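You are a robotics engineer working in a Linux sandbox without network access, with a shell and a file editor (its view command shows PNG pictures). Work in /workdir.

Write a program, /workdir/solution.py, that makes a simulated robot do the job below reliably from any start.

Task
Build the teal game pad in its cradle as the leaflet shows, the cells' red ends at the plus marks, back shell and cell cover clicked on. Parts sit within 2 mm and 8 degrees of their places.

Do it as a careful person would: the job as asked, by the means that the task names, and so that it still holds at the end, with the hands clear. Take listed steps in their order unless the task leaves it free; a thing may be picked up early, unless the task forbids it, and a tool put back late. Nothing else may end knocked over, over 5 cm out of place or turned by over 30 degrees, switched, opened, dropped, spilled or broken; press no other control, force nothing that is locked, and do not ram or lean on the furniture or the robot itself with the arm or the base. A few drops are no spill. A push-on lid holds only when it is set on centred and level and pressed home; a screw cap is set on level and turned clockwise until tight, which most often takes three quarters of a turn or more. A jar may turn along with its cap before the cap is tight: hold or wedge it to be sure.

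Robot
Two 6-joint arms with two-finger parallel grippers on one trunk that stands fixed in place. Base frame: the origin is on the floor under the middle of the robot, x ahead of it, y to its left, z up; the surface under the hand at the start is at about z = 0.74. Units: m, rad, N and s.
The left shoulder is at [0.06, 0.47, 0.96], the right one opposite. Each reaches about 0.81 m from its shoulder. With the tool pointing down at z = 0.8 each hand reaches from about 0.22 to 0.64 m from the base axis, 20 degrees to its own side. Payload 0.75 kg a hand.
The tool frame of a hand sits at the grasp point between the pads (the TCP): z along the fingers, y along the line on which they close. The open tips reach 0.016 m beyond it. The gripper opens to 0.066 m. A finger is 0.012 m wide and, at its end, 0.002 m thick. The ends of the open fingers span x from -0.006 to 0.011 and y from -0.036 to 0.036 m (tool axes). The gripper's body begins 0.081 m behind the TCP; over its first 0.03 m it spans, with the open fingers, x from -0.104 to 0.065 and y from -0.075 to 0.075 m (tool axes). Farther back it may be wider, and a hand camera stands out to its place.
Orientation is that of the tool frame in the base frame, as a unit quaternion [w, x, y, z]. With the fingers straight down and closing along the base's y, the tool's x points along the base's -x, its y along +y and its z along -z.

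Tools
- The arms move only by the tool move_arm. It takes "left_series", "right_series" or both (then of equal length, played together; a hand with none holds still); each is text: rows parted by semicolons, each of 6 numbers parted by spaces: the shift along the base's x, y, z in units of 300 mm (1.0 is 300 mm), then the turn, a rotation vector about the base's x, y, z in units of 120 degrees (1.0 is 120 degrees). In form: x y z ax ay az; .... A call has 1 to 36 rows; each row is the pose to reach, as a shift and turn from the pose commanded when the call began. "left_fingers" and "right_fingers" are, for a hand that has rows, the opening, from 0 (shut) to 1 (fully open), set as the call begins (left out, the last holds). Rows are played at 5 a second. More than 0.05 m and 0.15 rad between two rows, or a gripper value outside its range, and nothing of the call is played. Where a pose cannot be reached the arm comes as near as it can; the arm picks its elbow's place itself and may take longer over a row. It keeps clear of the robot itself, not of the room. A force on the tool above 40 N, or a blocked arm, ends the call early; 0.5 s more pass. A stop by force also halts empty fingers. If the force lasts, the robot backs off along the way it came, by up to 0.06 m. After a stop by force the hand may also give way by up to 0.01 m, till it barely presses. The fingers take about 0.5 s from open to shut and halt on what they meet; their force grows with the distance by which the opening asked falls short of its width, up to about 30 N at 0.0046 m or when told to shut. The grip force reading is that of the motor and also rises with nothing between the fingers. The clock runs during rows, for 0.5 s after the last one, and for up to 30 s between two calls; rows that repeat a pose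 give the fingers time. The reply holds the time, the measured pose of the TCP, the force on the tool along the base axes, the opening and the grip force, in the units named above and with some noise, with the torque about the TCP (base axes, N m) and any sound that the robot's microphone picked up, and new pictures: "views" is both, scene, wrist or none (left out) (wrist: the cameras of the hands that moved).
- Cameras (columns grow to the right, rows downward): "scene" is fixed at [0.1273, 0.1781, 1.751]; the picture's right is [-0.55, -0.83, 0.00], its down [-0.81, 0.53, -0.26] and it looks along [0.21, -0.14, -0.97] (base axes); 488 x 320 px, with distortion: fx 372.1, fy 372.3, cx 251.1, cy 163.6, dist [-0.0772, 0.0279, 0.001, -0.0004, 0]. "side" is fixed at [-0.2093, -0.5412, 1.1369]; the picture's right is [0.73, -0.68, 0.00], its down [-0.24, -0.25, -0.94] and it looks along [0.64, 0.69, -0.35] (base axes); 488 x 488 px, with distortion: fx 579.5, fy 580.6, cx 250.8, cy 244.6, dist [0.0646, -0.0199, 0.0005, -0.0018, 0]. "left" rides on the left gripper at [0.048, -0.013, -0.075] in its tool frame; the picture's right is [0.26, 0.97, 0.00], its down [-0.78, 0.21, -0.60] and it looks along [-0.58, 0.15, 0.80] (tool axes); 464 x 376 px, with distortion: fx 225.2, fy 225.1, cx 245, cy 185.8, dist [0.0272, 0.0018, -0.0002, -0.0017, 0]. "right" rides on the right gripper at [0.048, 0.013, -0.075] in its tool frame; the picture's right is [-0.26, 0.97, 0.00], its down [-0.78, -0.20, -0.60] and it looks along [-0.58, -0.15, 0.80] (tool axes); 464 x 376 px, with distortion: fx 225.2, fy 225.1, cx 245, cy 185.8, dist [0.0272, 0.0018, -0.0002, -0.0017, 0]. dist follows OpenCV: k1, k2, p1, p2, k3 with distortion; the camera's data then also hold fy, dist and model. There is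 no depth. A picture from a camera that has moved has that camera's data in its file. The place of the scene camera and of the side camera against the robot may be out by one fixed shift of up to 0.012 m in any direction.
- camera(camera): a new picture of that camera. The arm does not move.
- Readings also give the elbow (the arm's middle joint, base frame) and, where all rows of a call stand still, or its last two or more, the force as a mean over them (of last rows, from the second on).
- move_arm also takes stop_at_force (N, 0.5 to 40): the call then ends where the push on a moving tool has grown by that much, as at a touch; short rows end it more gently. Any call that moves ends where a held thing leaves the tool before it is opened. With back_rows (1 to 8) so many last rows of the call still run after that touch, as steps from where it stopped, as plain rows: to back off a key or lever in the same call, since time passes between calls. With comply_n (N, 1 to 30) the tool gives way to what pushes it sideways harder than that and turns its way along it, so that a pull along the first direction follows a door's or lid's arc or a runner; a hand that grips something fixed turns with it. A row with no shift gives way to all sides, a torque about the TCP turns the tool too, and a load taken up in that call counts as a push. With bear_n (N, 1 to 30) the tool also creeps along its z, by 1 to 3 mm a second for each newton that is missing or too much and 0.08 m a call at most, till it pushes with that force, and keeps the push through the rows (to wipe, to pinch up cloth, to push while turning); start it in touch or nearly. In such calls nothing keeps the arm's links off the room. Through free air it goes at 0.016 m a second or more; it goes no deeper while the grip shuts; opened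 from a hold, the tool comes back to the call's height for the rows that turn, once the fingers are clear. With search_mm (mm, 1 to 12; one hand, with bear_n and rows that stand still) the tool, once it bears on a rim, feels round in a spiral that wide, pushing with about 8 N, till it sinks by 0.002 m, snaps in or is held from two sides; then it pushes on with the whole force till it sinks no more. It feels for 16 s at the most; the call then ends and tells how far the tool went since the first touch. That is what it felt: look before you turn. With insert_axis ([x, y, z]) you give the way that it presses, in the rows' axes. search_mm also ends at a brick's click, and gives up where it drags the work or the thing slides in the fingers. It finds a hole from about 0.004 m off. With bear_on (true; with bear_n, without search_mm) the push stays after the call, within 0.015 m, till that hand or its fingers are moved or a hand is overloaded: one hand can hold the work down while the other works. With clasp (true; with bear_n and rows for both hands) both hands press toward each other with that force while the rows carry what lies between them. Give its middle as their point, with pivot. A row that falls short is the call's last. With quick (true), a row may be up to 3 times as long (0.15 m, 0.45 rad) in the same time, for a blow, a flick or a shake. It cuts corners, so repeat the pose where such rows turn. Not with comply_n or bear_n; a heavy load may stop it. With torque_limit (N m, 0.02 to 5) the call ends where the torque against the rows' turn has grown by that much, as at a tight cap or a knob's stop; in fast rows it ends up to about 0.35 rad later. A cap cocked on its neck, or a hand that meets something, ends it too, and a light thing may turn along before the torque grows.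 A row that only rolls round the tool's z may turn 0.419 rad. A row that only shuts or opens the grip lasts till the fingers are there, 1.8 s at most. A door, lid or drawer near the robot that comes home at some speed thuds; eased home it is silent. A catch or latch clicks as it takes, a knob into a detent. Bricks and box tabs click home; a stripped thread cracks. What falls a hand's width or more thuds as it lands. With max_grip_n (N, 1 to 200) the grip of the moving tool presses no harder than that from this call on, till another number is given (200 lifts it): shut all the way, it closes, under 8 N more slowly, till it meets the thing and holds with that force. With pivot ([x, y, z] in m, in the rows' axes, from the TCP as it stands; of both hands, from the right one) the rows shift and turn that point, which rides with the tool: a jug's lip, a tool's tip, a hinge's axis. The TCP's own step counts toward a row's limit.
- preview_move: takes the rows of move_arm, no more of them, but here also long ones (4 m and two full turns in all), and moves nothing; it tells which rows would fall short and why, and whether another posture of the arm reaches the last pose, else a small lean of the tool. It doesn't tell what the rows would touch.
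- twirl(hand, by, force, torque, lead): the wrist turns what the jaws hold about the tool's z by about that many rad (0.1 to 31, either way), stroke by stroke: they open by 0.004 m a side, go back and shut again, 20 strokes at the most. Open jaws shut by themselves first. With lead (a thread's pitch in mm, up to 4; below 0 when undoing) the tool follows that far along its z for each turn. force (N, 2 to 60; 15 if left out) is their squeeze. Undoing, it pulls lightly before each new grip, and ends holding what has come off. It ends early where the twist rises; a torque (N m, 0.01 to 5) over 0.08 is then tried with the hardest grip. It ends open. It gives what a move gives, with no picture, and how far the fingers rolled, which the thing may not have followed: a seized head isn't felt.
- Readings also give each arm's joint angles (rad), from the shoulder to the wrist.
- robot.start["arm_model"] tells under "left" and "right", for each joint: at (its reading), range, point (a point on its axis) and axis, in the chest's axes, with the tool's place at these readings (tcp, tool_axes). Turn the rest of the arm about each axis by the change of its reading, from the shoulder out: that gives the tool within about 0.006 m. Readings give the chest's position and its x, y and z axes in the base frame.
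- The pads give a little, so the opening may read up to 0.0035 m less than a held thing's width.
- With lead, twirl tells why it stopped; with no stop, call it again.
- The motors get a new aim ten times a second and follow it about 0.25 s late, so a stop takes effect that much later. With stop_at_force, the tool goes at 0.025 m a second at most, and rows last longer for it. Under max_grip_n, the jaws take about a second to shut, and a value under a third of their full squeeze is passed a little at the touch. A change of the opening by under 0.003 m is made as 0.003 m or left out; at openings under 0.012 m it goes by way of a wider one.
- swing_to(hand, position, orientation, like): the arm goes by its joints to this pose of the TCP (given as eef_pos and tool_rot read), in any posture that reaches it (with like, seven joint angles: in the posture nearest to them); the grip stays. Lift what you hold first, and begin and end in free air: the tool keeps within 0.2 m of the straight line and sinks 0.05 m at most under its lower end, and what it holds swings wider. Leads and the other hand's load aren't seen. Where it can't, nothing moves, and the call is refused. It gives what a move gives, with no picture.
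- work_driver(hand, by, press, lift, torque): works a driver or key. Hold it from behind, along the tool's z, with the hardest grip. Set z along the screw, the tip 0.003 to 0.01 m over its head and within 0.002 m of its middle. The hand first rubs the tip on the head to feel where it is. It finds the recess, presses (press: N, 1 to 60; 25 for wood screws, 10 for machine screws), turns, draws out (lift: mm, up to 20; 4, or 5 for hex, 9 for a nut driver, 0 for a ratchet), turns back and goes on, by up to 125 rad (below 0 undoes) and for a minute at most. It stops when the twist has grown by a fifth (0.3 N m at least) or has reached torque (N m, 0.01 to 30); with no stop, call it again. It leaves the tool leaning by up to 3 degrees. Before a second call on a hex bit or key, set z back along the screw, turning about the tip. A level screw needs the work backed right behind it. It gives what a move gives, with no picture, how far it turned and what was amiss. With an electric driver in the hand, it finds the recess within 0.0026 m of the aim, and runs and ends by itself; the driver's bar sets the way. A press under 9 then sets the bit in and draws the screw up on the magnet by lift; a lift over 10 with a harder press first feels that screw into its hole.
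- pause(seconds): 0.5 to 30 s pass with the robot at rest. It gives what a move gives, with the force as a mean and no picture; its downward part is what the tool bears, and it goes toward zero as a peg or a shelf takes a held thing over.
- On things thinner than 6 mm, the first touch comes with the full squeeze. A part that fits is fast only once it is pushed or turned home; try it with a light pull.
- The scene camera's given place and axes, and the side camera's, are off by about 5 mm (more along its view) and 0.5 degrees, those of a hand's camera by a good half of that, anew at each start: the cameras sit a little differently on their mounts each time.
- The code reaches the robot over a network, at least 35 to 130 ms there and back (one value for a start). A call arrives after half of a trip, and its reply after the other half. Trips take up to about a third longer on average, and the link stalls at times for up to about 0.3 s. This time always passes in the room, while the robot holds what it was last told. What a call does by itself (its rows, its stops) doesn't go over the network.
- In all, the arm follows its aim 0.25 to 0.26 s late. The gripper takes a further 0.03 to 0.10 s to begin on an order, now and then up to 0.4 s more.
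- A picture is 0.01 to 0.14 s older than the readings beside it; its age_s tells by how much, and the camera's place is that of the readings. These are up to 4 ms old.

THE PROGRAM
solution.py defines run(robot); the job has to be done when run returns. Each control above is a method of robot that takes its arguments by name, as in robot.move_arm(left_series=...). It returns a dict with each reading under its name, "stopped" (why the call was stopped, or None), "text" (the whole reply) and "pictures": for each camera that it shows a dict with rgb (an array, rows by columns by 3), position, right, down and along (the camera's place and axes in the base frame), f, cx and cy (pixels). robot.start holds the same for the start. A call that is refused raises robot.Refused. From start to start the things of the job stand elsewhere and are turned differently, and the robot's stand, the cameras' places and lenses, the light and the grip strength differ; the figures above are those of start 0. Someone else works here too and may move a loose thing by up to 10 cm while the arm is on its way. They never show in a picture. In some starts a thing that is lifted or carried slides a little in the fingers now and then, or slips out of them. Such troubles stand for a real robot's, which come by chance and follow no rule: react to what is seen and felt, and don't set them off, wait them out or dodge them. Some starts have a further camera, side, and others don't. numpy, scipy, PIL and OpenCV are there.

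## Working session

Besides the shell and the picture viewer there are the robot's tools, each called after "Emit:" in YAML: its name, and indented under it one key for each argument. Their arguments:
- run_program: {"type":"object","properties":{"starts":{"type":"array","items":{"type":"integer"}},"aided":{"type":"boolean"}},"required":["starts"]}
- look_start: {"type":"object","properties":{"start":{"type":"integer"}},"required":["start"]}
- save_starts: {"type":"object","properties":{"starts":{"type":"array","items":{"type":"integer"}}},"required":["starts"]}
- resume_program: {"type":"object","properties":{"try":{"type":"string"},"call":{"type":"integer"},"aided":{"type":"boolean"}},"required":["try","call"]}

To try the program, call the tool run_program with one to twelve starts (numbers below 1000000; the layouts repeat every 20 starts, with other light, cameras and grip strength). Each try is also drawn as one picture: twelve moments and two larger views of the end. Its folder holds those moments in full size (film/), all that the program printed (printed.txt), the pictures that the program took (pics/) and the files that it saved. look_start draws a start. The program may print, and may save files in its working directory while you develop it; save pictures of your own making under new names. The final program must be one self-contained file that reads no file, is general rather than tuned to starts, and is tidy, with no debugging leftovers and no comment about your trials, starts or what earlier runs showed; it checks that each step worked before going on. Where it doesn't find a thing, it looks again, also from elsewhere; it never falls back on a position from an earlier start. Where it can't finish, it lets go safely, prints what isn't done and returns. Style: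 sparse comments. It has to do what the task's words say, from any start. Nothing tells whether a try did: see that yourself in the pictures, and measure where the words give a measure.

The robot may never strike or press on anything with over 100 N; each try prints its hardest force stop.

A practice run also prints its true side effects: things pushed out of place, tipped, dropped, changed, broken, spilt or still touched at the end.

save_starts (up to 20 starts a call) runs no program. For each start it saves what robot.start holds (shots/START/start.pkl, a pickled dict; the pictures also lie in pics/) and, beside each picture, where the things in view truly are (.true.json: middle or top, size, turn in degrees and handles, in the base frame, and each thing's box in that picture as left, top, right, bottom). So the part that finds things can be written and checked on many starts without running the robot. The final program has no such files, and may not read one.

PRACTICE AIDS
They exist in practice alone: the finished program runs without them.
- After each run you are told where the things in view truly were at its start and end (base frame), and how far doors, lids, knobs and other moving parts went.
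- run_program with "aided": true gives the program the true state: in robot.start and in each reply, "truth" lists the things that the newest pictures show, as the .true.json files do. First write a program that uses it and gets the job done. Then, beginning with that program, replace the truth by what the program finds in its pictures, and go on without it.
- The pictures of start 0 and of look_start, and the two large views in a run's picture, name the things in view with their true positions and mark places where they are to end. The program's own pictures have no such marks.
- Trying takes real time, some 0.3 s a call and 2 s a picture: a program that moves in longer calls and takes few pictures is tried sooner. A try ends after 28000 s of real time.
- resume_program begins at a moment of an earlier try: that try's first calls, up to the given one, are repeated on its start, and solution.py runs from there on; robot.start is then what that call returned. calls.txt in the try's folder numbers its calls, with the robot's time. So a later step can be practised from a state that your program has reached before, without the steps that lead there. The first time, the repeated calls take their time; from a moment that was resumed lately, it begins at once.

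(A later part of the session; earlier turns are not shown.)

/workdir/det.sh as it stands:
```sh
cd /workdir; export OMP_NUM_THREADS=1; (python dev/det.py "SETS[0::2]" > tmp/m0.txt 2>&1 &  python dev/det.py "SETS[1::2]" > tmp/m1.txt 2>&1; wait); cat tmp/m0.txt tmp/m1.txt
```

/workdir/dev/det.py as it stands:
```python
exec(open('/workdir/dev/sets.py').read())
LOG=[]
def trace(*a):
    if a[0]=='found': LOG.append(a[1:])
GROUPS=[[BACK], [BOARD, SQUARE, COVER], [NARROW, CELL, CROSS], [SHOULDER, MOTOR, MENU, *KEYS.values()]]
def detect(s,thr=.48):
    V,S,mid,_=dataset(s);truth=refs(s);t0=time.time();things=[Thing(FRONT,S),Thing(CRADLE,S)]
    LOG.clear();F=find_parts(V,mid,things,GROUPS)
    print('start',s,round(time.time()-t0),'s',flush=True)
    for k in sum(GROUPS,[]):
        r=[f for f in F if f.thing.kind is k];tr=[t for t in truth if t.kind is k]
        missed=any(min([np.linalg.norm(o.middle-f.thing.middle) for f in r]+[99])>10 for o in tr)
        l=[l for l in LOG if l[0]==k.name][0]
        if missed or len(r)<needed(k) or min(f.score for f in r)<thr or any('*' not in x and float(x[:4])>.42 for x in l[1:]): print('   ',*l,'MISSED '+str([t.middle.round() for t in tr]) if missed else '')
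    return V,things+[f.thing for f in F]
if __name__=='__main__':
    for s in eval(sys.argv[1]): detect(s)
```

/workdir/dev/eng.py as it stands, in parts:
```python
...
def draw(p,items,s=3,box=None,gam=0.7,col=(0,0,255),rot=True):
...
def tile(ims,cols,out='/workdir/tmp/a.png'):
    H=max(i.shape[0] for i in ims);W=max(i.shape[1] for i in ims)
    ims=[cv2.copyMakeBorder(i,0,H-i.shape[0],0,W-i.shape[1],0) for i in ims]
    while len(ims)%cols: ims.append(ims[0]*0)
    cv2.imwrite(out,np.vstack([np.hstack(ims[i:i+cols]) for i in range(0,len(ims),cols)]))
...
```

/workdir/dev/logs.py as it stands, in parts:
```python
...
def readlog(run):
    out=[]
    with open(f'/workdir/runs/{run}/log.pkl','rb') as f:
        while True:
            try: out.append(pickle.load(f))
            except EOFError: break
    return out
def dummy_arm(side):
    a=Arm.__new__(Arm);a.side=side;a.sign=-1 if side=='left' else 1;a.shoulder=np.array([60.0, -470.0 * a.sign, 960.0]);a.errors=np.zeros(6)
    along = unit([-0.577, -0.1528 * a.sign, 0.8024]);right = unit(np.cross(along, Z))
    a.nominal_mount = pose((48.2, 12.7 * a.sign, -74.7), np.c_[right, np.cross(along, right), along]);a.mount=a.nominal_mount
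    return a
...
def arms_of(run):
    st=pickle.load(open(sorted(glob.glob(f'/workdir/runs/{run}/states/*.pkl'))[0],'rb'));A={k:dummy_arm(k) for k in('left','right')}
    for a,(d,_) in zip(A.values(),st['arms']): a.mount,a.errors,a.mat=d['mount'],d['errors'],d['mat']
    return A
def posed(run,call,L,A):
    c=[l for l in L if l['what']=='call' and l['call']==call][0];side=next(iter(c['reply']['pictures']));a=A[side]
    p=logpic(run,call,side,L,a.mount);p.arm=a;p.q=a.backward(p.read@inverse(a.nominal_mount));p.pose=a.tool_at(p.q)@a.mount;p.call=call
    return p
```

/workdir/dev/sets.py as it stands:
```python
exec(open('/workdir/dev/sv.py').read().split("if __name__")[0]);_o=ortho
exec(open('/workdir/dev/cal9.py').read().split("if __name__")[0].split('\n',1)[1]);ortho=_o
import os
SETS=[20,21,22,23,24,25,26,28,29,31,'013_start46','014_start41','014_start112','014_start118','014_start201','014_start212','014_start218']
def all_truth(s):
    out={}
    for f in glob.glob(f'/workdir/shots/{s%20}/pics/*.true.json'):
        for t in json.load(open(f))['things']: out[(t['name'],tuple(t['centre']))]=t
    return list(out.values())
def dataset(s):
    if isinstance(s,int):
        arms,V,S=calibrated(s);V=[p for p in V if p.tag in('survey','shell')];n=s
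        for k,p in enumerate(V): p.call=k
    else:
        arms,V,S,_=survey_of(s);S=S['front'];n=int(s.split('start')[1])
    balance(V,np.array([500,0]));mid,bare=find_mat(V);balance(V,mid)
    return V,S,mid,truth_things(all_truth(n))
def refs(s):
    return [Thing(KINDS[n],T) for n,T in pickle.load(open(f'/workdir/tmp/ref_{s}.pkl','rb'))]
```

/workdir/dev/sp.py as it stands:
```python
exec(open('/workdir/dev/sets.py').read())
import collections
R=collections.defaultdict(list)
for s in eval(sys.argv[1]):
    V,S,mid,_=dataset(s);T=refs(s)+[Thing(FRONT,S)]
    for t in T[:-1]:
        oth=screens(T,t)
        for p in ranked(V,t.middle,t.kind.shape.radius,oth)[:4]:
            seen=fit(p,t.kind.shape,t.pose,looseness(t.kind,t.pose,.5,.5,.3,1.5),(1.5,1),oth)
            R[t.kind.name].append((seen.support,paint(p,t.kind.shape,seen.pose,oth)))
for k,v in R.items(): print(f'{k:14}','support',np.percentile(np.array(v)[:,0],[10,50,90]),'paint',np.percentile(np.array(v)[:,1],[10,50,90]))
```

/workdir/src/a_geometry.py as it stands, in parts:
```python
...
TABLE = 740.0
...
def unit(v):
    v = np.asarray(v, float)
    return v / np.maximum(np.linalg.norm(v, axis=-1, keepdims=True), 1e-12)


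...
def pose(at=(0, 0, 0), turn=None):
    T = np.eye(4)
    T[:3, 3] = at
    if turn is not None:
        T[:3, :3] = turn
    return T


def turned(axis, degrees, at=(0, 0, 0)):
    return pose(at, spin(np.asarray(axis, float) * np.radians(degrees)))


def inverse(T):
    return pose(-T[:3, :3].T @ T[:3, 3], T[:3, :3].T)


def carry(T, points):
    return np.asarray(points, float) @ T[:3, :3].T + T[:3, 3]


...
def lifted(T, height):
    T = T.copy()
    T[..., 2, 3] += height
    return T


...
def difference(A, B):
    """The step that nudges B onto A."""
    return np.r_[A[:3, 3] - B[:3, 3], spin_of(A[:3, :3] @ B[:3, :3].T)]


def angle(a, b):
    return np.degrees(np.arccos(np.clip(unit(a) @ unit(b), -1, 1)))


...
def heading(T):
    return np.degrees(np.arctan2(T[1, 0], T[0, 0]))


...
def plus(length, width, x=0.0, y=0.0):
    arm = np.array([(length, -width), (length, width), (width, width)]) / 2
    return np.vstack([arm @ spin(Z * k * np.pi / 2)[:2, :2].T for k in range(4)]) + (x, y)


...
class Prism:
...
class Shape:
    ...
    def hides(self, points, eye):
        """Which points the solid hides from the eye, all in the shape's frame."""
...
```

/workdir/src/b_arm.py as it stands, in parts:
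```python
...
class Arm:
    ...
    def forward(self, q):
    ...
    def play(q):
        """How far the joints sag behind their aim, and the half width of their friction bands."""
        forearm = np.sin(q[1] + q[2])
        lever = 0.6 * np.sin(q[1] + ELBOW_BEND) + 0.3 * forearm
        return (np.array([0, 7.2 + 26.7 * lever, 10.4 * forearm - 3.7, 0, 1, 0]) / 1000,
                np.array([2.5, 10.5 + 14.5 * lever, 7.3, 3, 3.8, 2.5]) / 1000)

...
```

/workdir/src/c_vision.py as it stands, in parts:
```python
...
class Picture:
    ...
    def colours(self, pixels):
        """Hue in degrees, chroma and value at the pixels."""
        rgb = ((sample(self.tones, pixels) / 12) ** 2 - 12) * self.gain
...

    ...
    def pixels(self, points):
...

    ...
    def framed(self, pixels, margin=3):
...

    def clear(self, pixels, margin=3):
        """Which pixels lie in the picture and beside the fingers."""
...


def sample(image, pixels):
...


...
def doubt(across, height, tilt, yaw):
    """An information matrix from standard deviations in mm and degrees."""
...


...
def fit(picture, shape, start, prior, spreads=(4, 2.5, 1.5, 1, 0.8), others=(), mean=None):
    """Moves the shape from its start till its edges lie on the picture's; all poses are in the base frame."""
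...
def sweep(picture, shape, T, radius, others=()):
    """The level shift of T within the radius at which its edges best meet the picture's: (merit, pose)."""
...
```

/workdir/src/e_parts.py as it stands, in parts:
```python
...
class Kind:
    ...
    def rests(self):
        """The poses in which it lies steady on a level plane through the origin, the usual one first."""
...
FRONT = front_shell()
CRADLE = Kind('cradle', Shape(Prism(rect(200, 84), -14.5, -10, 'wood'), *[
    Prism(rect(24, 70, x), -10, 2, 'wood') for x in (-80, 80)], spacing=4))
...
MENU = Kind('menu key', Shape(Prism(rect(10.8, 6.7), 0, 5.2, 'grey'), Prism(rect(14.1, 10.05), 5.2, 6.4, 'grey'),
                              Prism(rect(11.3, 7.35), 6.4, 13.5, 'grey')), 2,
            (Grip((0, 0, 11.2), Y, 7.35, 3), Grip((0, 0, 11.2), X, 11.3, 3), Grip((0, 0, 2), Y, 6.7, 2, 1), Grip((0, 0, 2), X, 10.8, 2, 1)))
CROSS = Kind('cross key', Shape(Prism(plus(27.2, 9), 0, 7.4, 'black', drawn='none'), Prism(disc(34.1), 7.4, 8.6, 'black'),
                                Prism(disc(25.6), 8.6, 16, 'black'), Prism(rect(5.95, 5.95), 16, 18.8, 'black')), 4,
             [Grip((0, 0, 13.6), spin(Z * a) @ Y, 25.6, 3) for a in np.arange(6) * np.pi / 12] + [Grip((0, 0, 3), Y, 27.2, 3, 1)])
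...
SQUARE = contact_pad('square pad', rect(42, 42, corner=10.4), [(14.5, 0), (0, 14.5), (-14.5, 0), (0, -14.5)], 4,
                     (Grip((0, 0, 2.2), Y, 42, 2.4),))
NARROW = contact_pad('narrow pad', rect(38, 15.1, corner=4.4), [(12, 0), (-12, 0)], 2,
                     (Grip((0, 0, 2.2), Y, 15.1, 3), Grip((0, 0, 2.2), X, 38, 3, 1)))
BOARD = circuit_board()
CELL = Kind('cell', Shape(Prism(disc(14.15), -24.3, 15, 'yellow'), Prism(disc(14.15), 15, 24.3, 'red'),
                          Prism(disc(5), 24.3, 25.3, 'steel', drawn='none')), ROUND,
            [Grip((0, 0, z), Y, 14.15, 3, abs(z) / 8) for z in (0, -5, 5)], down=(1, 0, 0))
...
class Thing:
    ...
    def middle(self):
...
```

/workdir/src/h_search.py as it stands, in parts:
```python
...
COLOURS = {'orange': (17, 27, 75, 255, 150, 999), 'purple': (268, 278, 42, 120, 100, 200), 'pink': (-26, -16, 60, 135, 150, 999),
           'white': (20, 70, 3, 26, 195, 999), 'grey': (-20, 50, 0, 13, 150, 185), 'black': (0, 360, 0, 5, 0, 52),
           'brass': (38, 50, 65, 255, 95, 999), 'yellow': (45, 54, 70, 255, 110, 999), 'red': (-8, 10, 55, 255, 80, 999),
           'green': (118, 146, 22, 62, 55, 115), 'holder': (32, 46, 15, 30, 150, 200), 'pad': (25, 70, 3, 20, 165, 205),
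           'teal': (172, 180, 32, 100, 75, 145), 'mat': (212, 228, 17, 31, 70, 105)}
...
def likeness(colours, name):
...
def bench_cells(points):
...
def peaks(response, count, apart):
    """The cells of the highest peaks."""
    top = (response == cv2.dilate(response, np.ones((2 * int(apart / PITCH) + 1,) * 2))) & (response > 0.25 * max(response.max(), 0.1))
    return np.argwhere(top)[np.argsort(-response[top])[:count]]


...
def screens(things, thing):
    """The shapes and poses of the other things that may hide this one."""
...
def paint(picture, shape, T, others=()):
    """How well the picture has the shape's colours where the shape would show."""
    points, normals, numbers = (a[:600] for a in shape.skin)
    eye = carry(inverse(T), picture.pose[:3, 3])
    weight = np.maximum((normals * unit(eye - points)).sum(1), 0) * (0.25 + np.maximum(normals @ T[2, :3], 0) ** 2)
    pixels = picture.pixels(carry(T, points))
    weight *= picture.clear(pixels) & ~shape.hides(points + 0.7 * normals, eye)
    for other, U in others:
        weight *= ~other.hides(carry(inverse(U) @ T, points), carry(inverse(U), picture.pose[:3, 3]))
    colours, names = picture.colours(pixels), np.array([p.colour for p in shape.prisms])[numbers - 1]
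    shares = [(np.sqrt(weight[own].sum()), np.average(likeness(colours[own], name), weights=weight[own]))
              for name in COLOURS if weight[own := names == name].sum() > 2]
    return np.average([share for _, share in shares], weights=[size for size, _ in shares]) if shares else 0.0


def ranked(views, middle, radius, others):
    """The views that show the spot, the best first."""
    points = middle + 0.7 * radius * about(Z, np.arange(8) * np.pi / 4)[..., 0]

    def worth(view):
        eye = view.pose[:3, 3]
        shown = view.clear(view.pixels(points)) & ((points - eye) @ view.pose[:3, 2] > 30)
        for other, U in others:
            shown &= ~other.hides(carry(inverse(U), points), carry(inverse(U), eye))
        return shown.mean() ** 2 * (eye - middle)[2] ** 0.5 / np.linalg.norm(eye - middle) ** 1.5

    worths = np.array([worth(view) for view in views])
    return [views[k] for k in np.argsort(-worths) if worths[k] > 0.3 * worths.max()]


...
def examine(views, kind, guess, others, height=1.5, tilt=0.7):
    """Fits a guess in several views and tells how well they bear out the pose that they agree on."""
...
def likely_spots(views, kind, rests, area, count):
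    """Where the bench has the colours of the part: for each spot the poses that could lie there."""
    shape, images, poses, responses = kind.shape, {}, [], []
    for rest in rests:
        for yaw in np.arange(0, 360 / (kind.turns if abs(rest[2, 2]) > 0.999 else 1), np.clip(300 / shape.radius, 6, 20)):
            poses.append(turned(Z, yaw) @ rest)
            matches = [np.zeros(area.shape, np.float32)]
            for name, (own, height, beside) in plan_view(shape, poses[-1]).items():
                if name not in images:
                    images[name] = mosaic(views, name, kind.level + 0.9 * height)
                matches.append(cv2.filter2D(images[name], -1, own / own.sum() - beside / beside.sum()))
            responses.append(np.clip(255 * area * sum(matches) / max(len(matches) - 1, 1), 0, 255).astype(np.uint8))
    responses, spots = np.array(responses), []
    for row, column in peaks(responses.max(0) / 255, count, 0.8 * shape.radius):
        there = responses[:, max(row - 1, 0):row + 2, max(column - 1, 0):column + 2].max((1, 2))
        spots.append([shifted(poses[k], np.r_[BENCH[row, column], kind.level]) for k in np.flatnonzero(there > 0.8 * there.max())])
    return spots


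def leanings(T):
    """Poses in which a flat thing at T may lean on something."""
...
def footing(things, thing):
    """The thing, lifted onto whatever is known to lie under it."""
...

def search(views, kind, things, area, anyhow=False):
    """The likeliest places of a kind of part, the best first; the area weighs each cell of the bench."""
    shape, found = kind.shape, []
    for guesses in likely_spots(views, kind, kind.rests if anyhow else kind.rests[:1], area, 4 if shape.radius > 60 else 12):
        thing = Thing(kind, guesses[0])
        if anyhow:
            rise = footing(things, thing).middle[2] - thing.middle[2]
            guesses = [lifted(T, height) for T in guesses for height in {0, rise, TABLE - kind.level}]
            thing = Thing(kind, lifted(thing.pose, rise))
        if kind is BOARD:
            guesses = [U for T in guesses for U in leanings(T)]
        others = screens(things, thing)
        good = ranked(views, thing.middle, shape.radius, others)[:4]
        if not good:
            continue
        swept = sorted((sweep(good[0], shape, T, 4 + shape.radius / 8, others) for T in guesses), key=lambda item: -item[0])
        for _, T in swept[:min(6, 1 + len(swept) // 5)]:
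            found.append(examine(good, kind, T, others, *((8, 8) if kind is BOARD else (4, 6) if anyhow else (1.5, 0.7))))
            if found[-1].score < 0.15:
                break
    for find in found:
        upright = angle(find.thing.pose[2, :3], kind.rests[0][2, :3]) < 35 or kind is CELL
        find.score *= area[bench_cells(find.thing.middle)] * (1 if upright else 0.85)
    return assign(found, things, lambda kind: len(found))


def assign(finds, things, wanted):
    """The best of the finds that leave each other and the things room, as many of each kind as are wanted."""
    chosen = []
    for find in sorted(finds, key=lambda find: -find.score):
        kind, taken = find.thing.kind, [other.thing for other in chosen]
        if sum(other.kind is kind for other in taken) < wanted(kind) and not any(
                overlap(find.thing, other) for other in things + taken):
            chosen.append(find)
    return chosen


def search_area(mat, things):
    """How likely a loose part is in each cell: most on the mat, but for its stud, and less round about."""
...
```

```bash
cd /workdir; python - <<'E'
s=open('src/h_search.py').read()
a=s.index('def search(');b=s.index('def assign(')
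s=s[:a]+'''def promise(views, kind, guesses, things, anyhow):
    """A quick test of the guesses for one spot: (merit, the best guesses, the views and the things that screen it)."""
    shape, thing = kind.shape, Thing(kind, guesses[0])
    if anyhow:
        rise = footing(things, thing).middle[2] - thing.middle[2]
        guesses = [lifted(T, height) for T in guesses for height in {0, rise, TABLE - kind.level}]
        thing = Thing(kind, lifted(thing.pose, rise))
    if kind is BOARD:
        guesses = [U for T in guesses for U in leanings(T)]
    others = screens(things, thing)
    good = ranked(views, thing.middle, shape.radius, others)[:4]
    if not good:
        return 0.0, [], good, others
    swept = sorted((sweep(good[0], shape, T, 4 + shape.radius / 8, others) for T in guesses), key=lambda item: -item[0])
    checks = [(view, *sweep(view, shape, swept[0][1], 4, others)) for view in good[:3]]
    merit = np.mean([edges * np.sqrt(paint(view, shape, T, others)) for view, edges, T in checks])
    return merit, [T for _, T in swept[:min(6, 1 + len(swept) // 5)]], good, others


def search(views, kind, things, area, anyhow=False):
    """The likeliest places of a kind of part, the best first; the area weighs each cell of the bench."""
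    spots = likely_spots(views, kind, kind.rests if anyhow else kind.rests[:1], area, 4 if kind.shape.radius > 60 else
                         12 if kind.shape.radius > 20 else 40)
    found = []
    for _, guesses, good, others in sorted((promise(views, kind, spot, things, anyhow) for spot in spots), key=lambda item: -item[0])[:7]:
        for T in guesses:
            found.append(examine(good, kind, T, others, *((8, 8) if kind is BOARD else (4, 6) if anyhow else (1.5, 0.7))))
            if found[-1].score < 0.15:
                break
    for find in found:
        upright = angle(find.thing.pose[2, :3], kind.rests[0][2, :3]) < 35 or kind is CELL
        find.score *= area[bench_cells(find.thing.middle)] * (1 if upright else 0.85)
    return assign(found, things, lambda kind: len(found))


'''+s[b:]
s=s.replace('''    shares = [(np.sqrt''','''    colours[:, 1:] /= 0.55 + 0.45 * np.maximum(normals @ T[2, :3], 0)[:, None]
    shares = [(np.sqrt''')
s=s.replace("(response > 0.25 * max(response.max(), 0.1))","(response > 0.08)")
open('src/h_search.py','w').write(s)
s=open('src/e_parts.py').read()
s=s.replace("Prism(plus(27.2, 9), 0, 7.4, 'black', drawn='none')","Prism(plus(27.2, 9), 0, 7.4, 'black')")
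open('src/e_parts.py','w').write(s)
E
python dev/sp.py "SETS[::3]"; time bash det.sh
```

```text
orange key     support [0.72 0.78 0.82] paint [0.84 0.96 0.99]
purple key     support [0.52 0.61 0.68] paint [0.53 0.84 0.94]
white key      support [0.69 0.76 0.82] paint [0.56 0.93 0.97]
pink key       support [0.65 0.72 0.77] paint [0.87 0.97 0.99]
cross key      support [0.52 0.59 0.64] paint [0.87 0.93 0.96]
menu key       support [0.54 0.65 0.77] paint [0.27 0.51 0.68]
shoulder key   support [0.51 0.63 0.76] paint [0.72 0.88 0.97]
motor          support [0.56 0.68 0.78] paint [0.51 0.95 1.  ]
square pad     support [0.71 0.8  0.85] paint [0.65 0.78 0.86]
narrow pad     support [0.63 0.8  0.85] paint [0.68 0.76 0.83]
board          support [0.57 0.68 0.73] paint [0.75 0.82 0.9 ]
cell           support [0.68 0.81 0.9 ] paint [0.82 0.88 0.94]
back shell     support [0.67 0.77 0.84] paint [0.94 0.95 0.97]
cover          support [0.47 0.72 0.86] paint [0.74 0.96 0.99]
start 20 28 s
    cover 0.85*@[301 378 743] 0.44@[177  47 742] 0.38@[677  51 748] 
    cross key 0.45*@[ 311 -259  748] 
    menu key 0.56*@[339  89 745] 0.42*@[543 -57 747] 0.38@[447 -36 747] 
start 22 30 s
    board 0.65*@[594 269 750] 0.57@[592 269 753] 
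    menu key 0.41*@[ 520 -289  747] 0.36*@[ 326 -284  746] MISSED [array([298., -43., 745.]), array([ 520., -289.,  748.])]
    white key 0.33@[ 329 -282  748] MISSED [array([ 327., -283.,  750.])]
start 24 24 s
    menu key 0.58*@[343 -55 745] 0.51@[ 628 -153  746] 0.29*@[ 416 -250  748] 
start 26 27 s
    menu key 0.43*@[ 231 -323  746] 0.34@[ 376 -143  744] 0.32*@[570 271 747] MISSED [array([ 229., -241.,  745.]), array([ 232., -323.,  746.])]
start 29 24 s
    menu key 0.55*@[421 -96 745] 0.45*@[ 560 -111  746] 0.30@[350  54 746] 
start 013_start46 35 s
    menu key 0.40@[ 374 -143  748] MISSED [array([ 228., -241.,  746.]), array([ 230., -323.,  746.])]
start 014_start112 33 s
start 014_start201 37 s
    menu key 0.30*@[ 335 -107  748] 0.27@[ 604 -198  746] MISSED [array([ 335., -105.,  747.]), array([288., -26., 747.])]
start 014_start218 30 s
    menu key 0.53*@[ 643 -284  749] 0.48@[ 481 -267  749] 0.43*@[ 520 -321  748] 
start 21 30 s
    menu key 0.51@[ 602 -200  746] 0.42*@[287 -28 747] 0.28*@[ 333 -109  748] 
start 23 26 s
    shoulder key 0.67*@[ 567 -212  747] 0.43*@[ 303 -304  747] 0.31@[ 474 -524  748] 0.26@[628 297 750] 
    menu key 0.51*@[ 374 -144  746] 0.47@[ 452 -427  747] 0.46*@[ 505 -217  747] 
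start 25 29 s
    cover 0.48*@[362 221 744] 0.33@[ 742 -140  745] 
    menu key 0.51*@[ 552 -230  745] 0.46*@[ 592 -319  746] 0.32@[ 659 -299  748] 
start 28 26 s
    cross key 0.29*@[ 697 -258  748] 
    menu key 0.60*@[ 426 -242  746] 0.53*@[ 496 -183  746] 0.43@[ 350 -248  746] 
    white key 0.73*@[ 350 -249  747] 0.43@[ 426 -242  745] 
start 31 26 s
    cover 0.33*@[ 669 -171  746] 0.33@[182  72 743] 0.32@[ 176 -266  745] 
    menu key 0.54@[ 501 -270  747] 0.45*@[ 498 -230  746] MISSED [array([ 498., -230.,  746.]), array([ 262., -118.,  746.])]
start 014_start41 35 s
    menu key 0.60*@[ 334 -107  747] 0.45@[ 603 -200  748] MISSED [array([ 334., -107.,  747.]), array([287., -28., 747.])]
start 014_start118 42 s
    menu key 0.55*@[ 642 -285  749] 0.45@[ 481 -267  749] MISSED [array([ 519., -321.,  748.]), array([ 642., -285.,  749.])]
start 014_start212 32 s
    shoulder key 0.64*@[ 541 -326  745] 0.46*@[420 -11 747] 
    menu key 0.54*@[ 428 -126  747] 0.42*@[342 -75 748] 0.35@[ 387 -100  746] 
real	4m37.791s
user	7m37.970s
sys	0m2.188s
```

```bash
cd /workdir; cat > dev/t47.py <<'E'
exec(open('/workdir/dev/sets.py').read())
for s in ('014_start41','013_start46','014_start118'):
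  V,S,mid,_=dataset(s);T=refs(s);things=[Thing(FRONT,S),Thing(CRADLE,S)]+[t for t in T if t.kind.shape.radius>20]
  spots=likely_spots(V,MENU,MENU.rests[:1],search_area(mid,things),40);P=[promise(V,MENU,sp,things,False) for sp in spots];ms=sorted([p[0] for p in P])[::-1];print(s,np.array(ms[:10]))
  for t in T:
    if t.kind is MENU:
        j=np.argmin([np.linalg.norm((g[0][:3,3]-t.middle)[:2]) for g in spots]);m,G,good,oth=P[j]
        print(' ref',t.middle,round(heading(t.pose))%180,'spot',j,spots[j][0][:3,3],[round(heading(g))%180 for g in spots[j]],'merit',round(m,2),[round(heading(g))%180 for g in G],[round(examine(good,MENU,g,oth).score,2) for g in G],'true start',round(examine(good,MENU,t.pose,oth).score,2))
        for p in good[:3]:
            pts,n,_=MENU.shape.skin;eye=carry(inverse(t.pose),p.pose[:3,3]);vis=~MENU.shape.hides(pts+.7*n,eye)&((n*unit(eye-pts)).sum(1)>.2)
            c=p.colours(p.pixels(carry(t.pose,pts)))
            print('     ',p.call,*[f"{nm} {np.median(c[k&vis],0).round() if (k&vis).any() else ''}" for nm,k in (('top',(pts[:,2]>13)&(n[:,2]>.9)),('flange',(pts[:,2]<7)&(n[:,2]>.3)),('side',abs(n[:,2])<.1))],round(paint(p,MENU.shape,t.pose),2))
E
python dev/t47.py
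```

```text
014_start41 [0.61 0.57 0.57 0.42 0.4  0.39 0.38 0.38 0.34 0.32]
 ref [ 334.39 -107.29  746.82] 90 spot 3 [ 333.98 -108.03  740.  ] [0, 20, 40, 60, 80, 140, 160] merit 0.57 [80, 20] [np.float64(0.59), np.float64(0.25)] true start 0.6
      18 top [ 29.  10. 187.] flange [230.   3. 105.] side [226.   6.  76.] 0.72
      37 top [ 28.   9. 186.] flange [231.   3.  92.] side [220.   5.  76.] 0.67
      22 top [ 32.   5. 154.] flange [223.   5.  92.] side [219.   6.  69.] 0.55
 ref [287.45 -27.99 747.16] 36 spot 1 [285.98 -28.03 740.  ] [0] merit 0.32 [0] [np.float64(0.22)] true start 0.57
      37 top [ 30.   6. 142.] flange [219.   7.  95.] side  0.7
      8 top [225.   2. 125.] flange [227.   4.  66.] side [20.  4. 87.] 0.4
      15 top [ 30.   9. 186.] flange [233.   3. 106.] side [29.  3. 83.] 0.71
013_start46 [0.55 0.44 0.43 0.43 0.41 0.4  0.4  0.4  0.38 0.38]
 ref [ 227.54 -240.68  746.39] 37 spot 28 [ 227.98 -240.03  740.  ] [0] merit 0.32 [0] [np.float64(0.56)] true start 0.56
      46 top [252.   1. 101.] flange [224.   4.  65.] side [12.  2. 62.] 0.14
      47 top [ 39.   4. 173.] flange [220.   8.  95.] side [222.   8.  59.] 0.52
      3 top [ 35.   4. 158.] flange [226.   5.  86.] side [32.  3. 79.] 0.6
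 ref [ 229.54 -323.44  746.41] 122 spot 1 [ 227.98 -324.03  740.  ] [0] merit 0.4 [0] [np.float64(0.25)] true start 0.53
      46 top [ 30.   4. 156.] flange [216.  10. 107.] side [231.   3.  73.] 0.65
      3 top [ 37.   5. 157.] flange [ 33.   8. 118.] side  0.66
      47 top [ 36.   6. 171.] flange [ 53.   4. 108.] side [224.   6.  73.] 0.63
014_start118 [0.59 0.54 0.46 0.45 0.45 0.43 0.41 0.41 0.41 0.41]
 ref [ 519.48 -320.97  747.82] 14 spot 4 [ 517.98 -322.03  740.  ] [0] merit 0.41 [0] [np.float64(0.44)] true start 0.43
      43 top [ 31.   7. 113.] flange [217.   7.  59.] side [218.   3.  71.] 0.29
      5 top [ 32.   5. 128.] flange [194.   9. 102.] side  0.62
      4 top [ 33.   7. 140.] flange [209.   9.  95.] side [ 31.   6. 114.] 0.45
 ref [ 642.24 -284.74  748.59] 166 spot 1 [ 641.98 -286.03  740.  ] [0] merit 0.54 [0] [np.float64(0.55)] true start 0.55
      41 top [ 32.   4. 147.] flange [220.   4. 100.] side [ 31.   4. 105.] 0.71
      40 top [282.   2. 177.] flange [223.   6.  86.] side [226.   4.  69.] 0.42
      42 top [339.   8. 173.] flange [332.   6. 107.] side [331.   5.  76.] 0.69
```

```bash
cd /workdir; python - <<'E'
s=open('src/h_search.py').read()
a=s.index("    colours[:, 1:] /= 0.55");b=s.index("def ranked")
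s=s[:a]+'''    heights = points @ T[2, :3]
    unshaded = colours * np.where((heights < heights.max() - 0.5)[:, None], (1, 2, 2), 1)
    shares = [(np.sqrt(weight[own].sum()), np.average(np.maximum(likeness(colours[own], name), likeness(unshaded[own], name)), 0, weight[own]))
              for name in COLOURS if weight[own := names == name].sum() > 2]
    return np.average([share for _, share in shares], weights=[size for size, _ in shares]) if shares else 0.0


'''+s[b:]
s=s.replace("np.flatnonzero(there > 0.8 * there.max())","np.flatnonzero(there > (0.8 if shape.radius > 20 else 0.55) * there.max())")
s=s.replace("'grey': (-20, 50, 0, 13, 150, 185)","'grey': (-20, 50, 0, 13, 140, 185)")
open('src/h_search.py','w').write(s)
E
time bash det.sh
```

```text
start 20 27 s
    cover 0.86*@[301 378 743] 0.44@[177  47 742] 0.38@[677  51 748] 
    cross key 0.46*@[ 311 -259  748] 
    menu key 0.62*@[339  89 745] 0.47*@[543 -57 747] 0.39@[446 -36 748] 
start 22 31 s
    board 0.65*@[594 269 750] 0.57@[592 269 753] 
    menu key 0.54*@[298 -43 745] 0.45*@[ 520 -289  747] 0.38@[ 328 -283  749] 0.27@[ 619 -404  746] 
    white key 0.34*@[ 329 -282  748] 
start 24 32 s
    menu key 0.60*@[343 -55 745] 0.58*@[ 417 -250  746] 0.55@[ 628 -153  746] 0.29@[ 641 -319  744] 
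start 26 22 s
start 29 22 s
start 013_start46 38 s
start 014_start112 35 s
start 014_start201 33 s
start 014_start218 33 s
    menu key 0.58*@[ 643 -284  749] 0.53@[ 481 -267  749] 0.46*@[ 520 -320  749] 0.36@[665 287 746] 
start 21 28 s
    menu key 0.60*@[ 333 -108  746] 0.54@[ 602 -200  746] 0.47*@[287 -28 747] 
start 23 29 s
    shoulder key 0.69*@[ 567 -212  747] 0.43*@[ 303 -304  747] 0.37@[ 474 -524  748] 0.27@[628 297 750] 
start 25 29 s
start 28 22 s
    cross key 0.33*@[ 697 -258  748] 
    menu key 0.64*@[ 426 -242  746] 0.55*@[ 496 -183  746] 0.44@[ 350 -248  746] 
    white key 0.73*@[ 350 -249  747] 0.43@[ 426 -242  745] 
start 31 23 s
    cover 0.33*@[ 669 -171  746] 0.33@[182  72 743] 0.33@[ 176 -266  745] 
    menu key 0.58@[ 501 -270  747] 0.46*@[ 498 -230  746] MISSED [array([ 498., -230.,  746.]), array([ 262., -118.,  746.])]
start 014_start41 42 s
    menu key 0.62*@[ 334 -107  747] 0.60*@[287 -28 747] 0.48@[ 603 -200  748] 
start 014_start118 41 s
    menu key 0.59*@[ 642 -285  749] 0.48@[ 481 -267  749] 0.48*@[ 519 -321  747] 
start 014_start212 30 s
    shoulder key 0.65*@[ 541 -326  745] 0.47*@[420 -11 747] 
    menu key 0.58*@[ 428 -126  747] 0.45*@[342 -75 748] 0.38@[ 387 -100  746] 
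real	4m40.120s
user	7m48.335s
sys	0m1.906s
```

```bash
cd /workdir; cat runs/019_start212/trace.txt | cut -c1-260; cat > dev/t48.py <<'E'
exec(open('/workdir/dev/logs.py').read())
rows=[]
for run in ('017_start212','018_start212','019_start212'):
    L=readlog(run)
    for l in L:
        if l['what']=='call' and l['name']=='move_arm':
            r=l['reply'];print(run[:3],l['call'],{k:v for k,v in r.items() if k.startswith('right') and 'elbow' not in k and 'finger' not in k and 'grasp' not in k and 'rot' not in k}) if run[:3]=='019' and l['call']>=193 and l['call']<196 else 0
E
python dev/t48.py
```

```text
[186] restored ../015_start212/states/186.pkl
[191] F [ 0  0 -6] moved [-0.01 -0.53 -0.42] [ 0.06 -0.    0.08] read [-0.11  0.25  9.5 ] dq [-1.62  0.56  0.42  3.26 -1.05 -4.69] aim-q [-2.51  3.81 10.35  1.71 -2.7  -2.  ]
[192] F [  0   0 -10] moved [-0.55 -0.62 -0.67] [0.09 0.1  0.1 ] read [-2.08  0.74 11.6 ] dq [-1.95 -0.02  1.92  4.09 -0.2  -5.68] aim-q [-2.17 13.75 15.12  0.44  4.77 -1.03]
[193] F [  0   0 -14] moved [-0.82 -0.52 -0.77] [0.03 0.11 0.21] read [ 6.85  0.71 17.06] dq [-1.73 -0.79  3.73  3.88 -1.07 -7.41] aim-q [-2.39 23.89 19.57  0.21 13.96  0.69]
[194] F [  0   0 -18] moved [-1.1  -0.32 -0.86] [-0.    0.17  0.22] read [ 9.39  0.63 18.92] dq [-1.16 -0.96  4.02  2.86 -0.   -6.72] aim-q [-2.96 33.43 25.55  0.79 21.22 -0.03]
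[195] F [  0   0 -22] moved [-1.55 -0.42 -0.65] [-0.06  0.25  0.13] read [15.77  0.33 21.4 ] dq [-0.74 -2.18  5.25  0.42  1.31 -3.57] aim-q [-3.38 44.02 30.58  2.79 28.22 -3.2 ]
[196] {'heard': 'snap'}
[196] F [  0   0 -26] moved [-3.01 -0.63 -1.68] [-0.21  0.58  0.39] read [22.11  0.78 25.75] dq [-0.88 -2.54  7.95 -0.29  4.69 -8.37] aim-q [-3.25 53.75 34.14  3.06 33.16  1.58]
[197] F [ 0  0 -5] moved [-3.08 -0.36 -1.52] [0.01 0.71 0.11] read [-8.11  0.67  8.14] dq [-1.02 -1.55  4.81  1.98  9.13 -4.05] aim-q [ -3.1    3.58   4.4    3.11 -14.96  -2.63]
019 193 {'right_eef_pos': [0.4792, -0.016, 0.8152], 'right_force': [4.8, 5.2, 17.6], 'right_mean force': [4.05, 5.57, 17.06], 'right_ft_torque': [0.05, -0.22, 0.02], 'right_joint angles': [0.817, 0.855, 0.0, 1.096, 0.035, 0.812, -0.017], "right joints allow a turn about the tool's z of": [2.967, -2.967]}
019 194 {'right_eef_pos': [0.4789, -0.0161, 0.8151], 'right_force': [5.0, 6.9, 18.9], 'right_mean force': [5.81, 7.41, 18.92], 'right_ft_torque': [0.09, -0.15, -0.03], 'right_joint angles': [0.817, 0.855, 0.0, 1.096, 0.035, 0.813, -0.017], "right joints allow a turn about the tool's z of": [2.967, -2.967]}
019 195 {'right_eef_pos': [0.4787, -0.0162, 0.8153], 'right_force': [9.3, 12.5, 22.0], 'right_mean force': [10.3, 11.95, 21.4], 'right_ft_torque': [0.23, -0.3, 0.03], 'right_joint angles': [0.819, 0.853, 0.0, 1.098, 0.033, 0.813, -0.014], "right joints allow a turn about the tool's z of": [2.967, -2.967]}
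```

```bash
cd /workdir; cat > dev/t48.py <<'E'
exec(open('/workdir/dev/logs.py').read())
import re
a=dummy_arm('right');rows=[]
for run in ('018_start212','019_start212'):
    L=readlog(run);C={l['call']:l['reply'] for l in L if l['what']=='call'}
    for line in open(f'/workdir/runs/{run}/trace.txt'):
        if 'aim-q' in line:
            c=int(re.match(r'\[(\d+)',line)[1]);d=np.array(line.split('aim-q')[1].strip(' []\n').split(),float);r=C[c]
            q=np.delete(r['right_joint angles'],2);here=a.forward(q)
            J=np.array([difference(T,here) for T in a.forward(q+1e-5*np.eye(6))]).T*1e5
            tau=-J.T@np.r_[np.array(r['right_mean force'])/1000,r['right_ft_torque']]
            rows.append((d+1000*a.play(q)[0],tau));print(run[:3],c,rows[-1][0],tau)
D,T=np.array([r[0] for r in rows]),np.array([r[1] for r in rows])
for j in range(6): print(j,np.polyfit(D[:,j]/1000,T[:,j],1),np.corrcoef(D[:,j],T[:,j])[0,1])
E
python dev/t48.py
```

```text
018 191 [-2.65 33.58 13.48  1.51 10.3  -2.75] [-0.15  6.63  4.38 -0.11  1.2  -0.01]
018 192 [-2.19 42.99 22.61 -1.23  5.47  1.19] [-0.57  6.33  3.05 -0.09  0.43  0.05]
018 193 [ 4.27 44.38 16.91  7.56 14.4  -4.03] [1.04 9.88 6.85 0.3  2.06 0.09]
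018 194 [11.2  43.23 21.29 11.35  8.25  1.85] [1.84 6.39 3.39 0.53 0.68 0.09]
018 195 [25.44 43.52 20.56 23.1   9.14  2.34] [4.23 8.61 5.57 1.18 1.57 0.15]
018 196 [-3.31 46.7  13.13 -5.75 16.72 -0.37] [-0.42  9.84  7.17 -0.18  2.39  0.01]
018 197 [-18.04  45.11  17.73 -12.56   9.52  -4.74] [-3.01  6.22  3.3  -0.82  0.65 -0.02]
018 198 [-28.39  44.22  19.45 -20.45   7.32  -6.08] [-4.53  7.58  4.45 -1.27  0.98 -0.09]
018 199 [ 1.15 44.55 19.37  6.24  4.67 -8.91] [-0.01  6.5   2.81  0.01  0.18  0.02]
018 200 [ 1.24 59.92 22.58 -2.08 22.54 -2.56] [ 0.01 11.71  9.21 -0.07  3.35  0.05]
018 201 [ 1.25 37.32 12.7   0.45  0.   -2.15] [-0.09  4.78  1.32  0.02 -0.43  0.07]
019 191 [-2.51 32.38 16.31  1.71 -1.7  -2.  ] [-0.15  6.04  3.49 -0.07  0.86 -0.  ]
019 192 [-2.17 42.31 21.09  0.44  5.77 -1.03] [-0.44  7.09  3.69 -0.09  0.69  0.03]
019 193 [-2.39 52.44 25.53  0.21 14.96  0.69] [-0.52 11.73  8.23 -0.09  2.71  0.07]
019 194 [-2.96 61.98 31.51  0.79 22.22 -0.03] [-0.44 13.22  9.62 -0.19  3.3  -0.01]
019 195 [-3.38 72.56 36.54  2.79 29.22 -3.2 ] [-0.35 15.88 12.59 -0.15  4.87  0.06]
019 196 [-3.25 82.27 40.08  3.06 34.16  1.58] [-0.74 19.47 16.01 -0.16  6.36  0.14]
019 197 [ -3.1   32.12  10.36   3.11 -13.96  -2.63] [-0.39  3.84  0.44 -0.11 -0.93  0.02]
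0 [163.11   0.01] 0.9939745880180292
1 [288.46  -4.82] 0.9539959711024223
2 [426.09  -3.16] 0.8486827041399793
3 [52.71 -0.14] 0.9659656910712849
4 [153.76   0.02] 0.945327286376539
5 [11.68  0.06] 0.5899638847528296
```

```bash
cd /workdir; cat > dev/t49.py <<'E'
exec(open('/workdir/dev/sets.py').read())
ims=[]
for s in ('014_start41','014_start212'):
    V,S,mid,_=dataset(s);T=refs(s)
    m=np.mean([t.middle for t in T if t.kind in (SQUARE,NARROW)],0)
    c=[p for p in V if p.framed(p.pixels(m),40) and (m-p.pose[:3,3])@p.pose[:3,2]>50]
    c.sort(key=lambda p:unit(p.pose[:3,3]-m)[2])
    for p in (c[0],c[2],c[-1]):
        u=p.pixels(m);h=110*225/np.linalg.norm(p.pose[:3,3]-m)
        ims.append(cv2.resize(draw(p,[],220/h,np.r_[u-h,u+h],gam=.8),(440,440)))
    for t in T:
        if t.kind is CROSS:
            print('cross yaw',heading(t.pose)%90,[x['yaw']%90 for x in all_truth(int(s.split('start')[1])) if 'cross' in x['name']],[round(heading(fit(p,CROSS.shape,t.pose@turned(Z,d),doubt(2,1,.5,10),(2,1.5,1,.8)).pose)%90,1) for p in ranked(V,t.middle,17,[])[:4] for d in (-6,6)])
tile(ims,3)
E
python dev/t49.py
```

```text
cross yaw 21.090401047148926 [27.0] [np.float64(19.9), np.float64(27.2), np.float64(18.0), np.float64(27.3), np.float64(19.2), np.float64(27.7), np.float64(21.7), np.float64(25.0)]
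cross yaw 82.88304959274667 [80.0] [np.float64(78.9), np.float64(85.9), np.float64(78.6), np.float64(86.1), np.float64(83.4), np.float64(87.9), np.float64(79.2), np.float64(81.9)]
```

View /workdir/tmp/a.png

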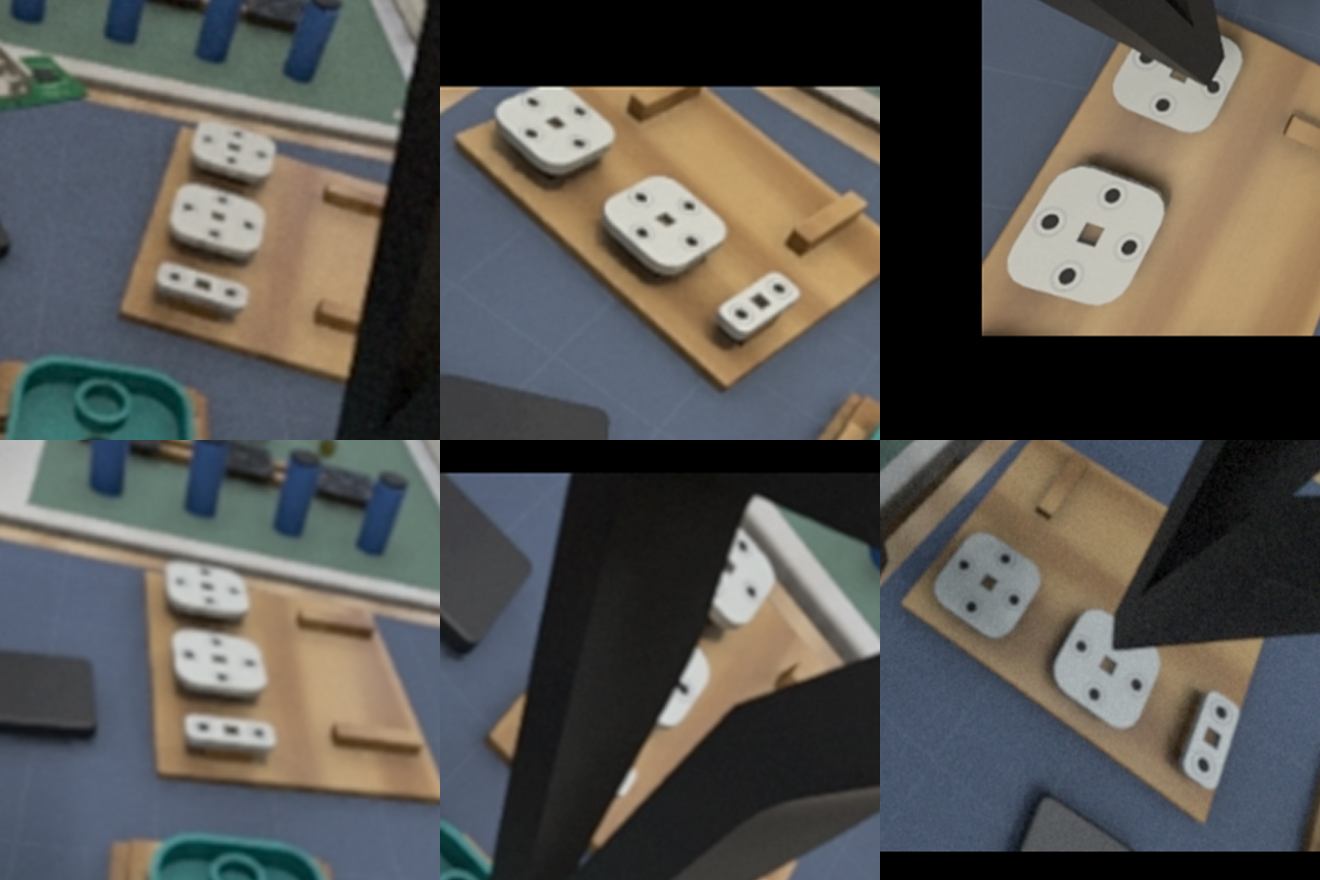

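```bash
cd /workdir; cat >> src/c_vision.py <<'E'


def post_turn(picture, T):
    """By how many degrees a square post at the origin of T is turned about its z."""
    line = np.linspace(-7, 7, 57)
    patch = np.stack([*np.meshgrid(line, line), np.zeros((57, 57))], -1)
    pixels = picture.pixels(carry(T, patch))
    down, across = np.gradient(cv2.GaussianBlur(sample(picture.tones, pixels).mean(2), (0, 0), 1.2))
    slope = (across + 1j * down) * picture.clear(pixels) * (np.linalg.norm(patch, axis=2) < 6.5)
    return np.degrees(np.angle((slope ** 4 / (abs(slope) ** 2 + 1e-9)).sum())) / 4
E
cat > dev/t49.py <<'E'
exec(open('/workdir/dev/sets.py').read())
for s in SETS[1::2]:
    V,S,mid,_=dataset(s);T=refs(s);n=s if isinstance(s,int) else int(s.split('start')[1])
    t=[t for t in T if t.kind is CROSS][0];out=[]
    for p in ranked(V,t.middle,17,[])[:5]:
        U=fit(p,CROSS.shape,t.pose,doubt(2,1,.5,1),(2,1.5,1,.8)).pose;out.append((heading(U)+post_turn(p,U@pose((0,0,17.5))))%90)
    print(s,[x['yaw']%90 for x in all_truth(n) if 'cross' in x['name']],np.array(out))
L=readlog('014_start112');A=arms_of('014_start112')
for l in L:
    if l['what']=='sight' and 50<=l['call']<=57:
        p=posed('014_start112',l['call'],L,A);U=l['pose'];print(l['call'],round(heading(U)%90,1),round((heading(U)+post_turn(p,U@pose((0,0,17.5))))%90,1))
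print([x['yaw']%90 for x in all_truth(12) if 'cross' in x['name']])
E
python dev/t49.py
```

```text
21 [27.0] [11.38 27.83 39.88 48.75 53.8 ]
23 [19.0] [12.81 22.02  4.77 66.99 80.13]
25 [52.0] [53.59 53.91 52.99 67.27 54.47]
28 [64.0] [54.11 58.01 61.25 81.24 68.58]
31 [5.0] [ 3.92  4.13  1.77 89.85 89.73]
014_start41 [27.0] [24.97 25.71 17.57 17.6  15.77]
014_start118 [7.0] [ 7.57  9.96 10.46 10.87  8.56]
014_start212 [80.0] [80.95 79.17 81.77  2.61 82.48]
50 70.9 79.3
51 73.0 82.3
52 76.1 81.4
53 76.9 81.7
54 76.5 80.8
55 70.6 81.9
56 74.5 80.9
57 74.3 80.4
[80.0]
```

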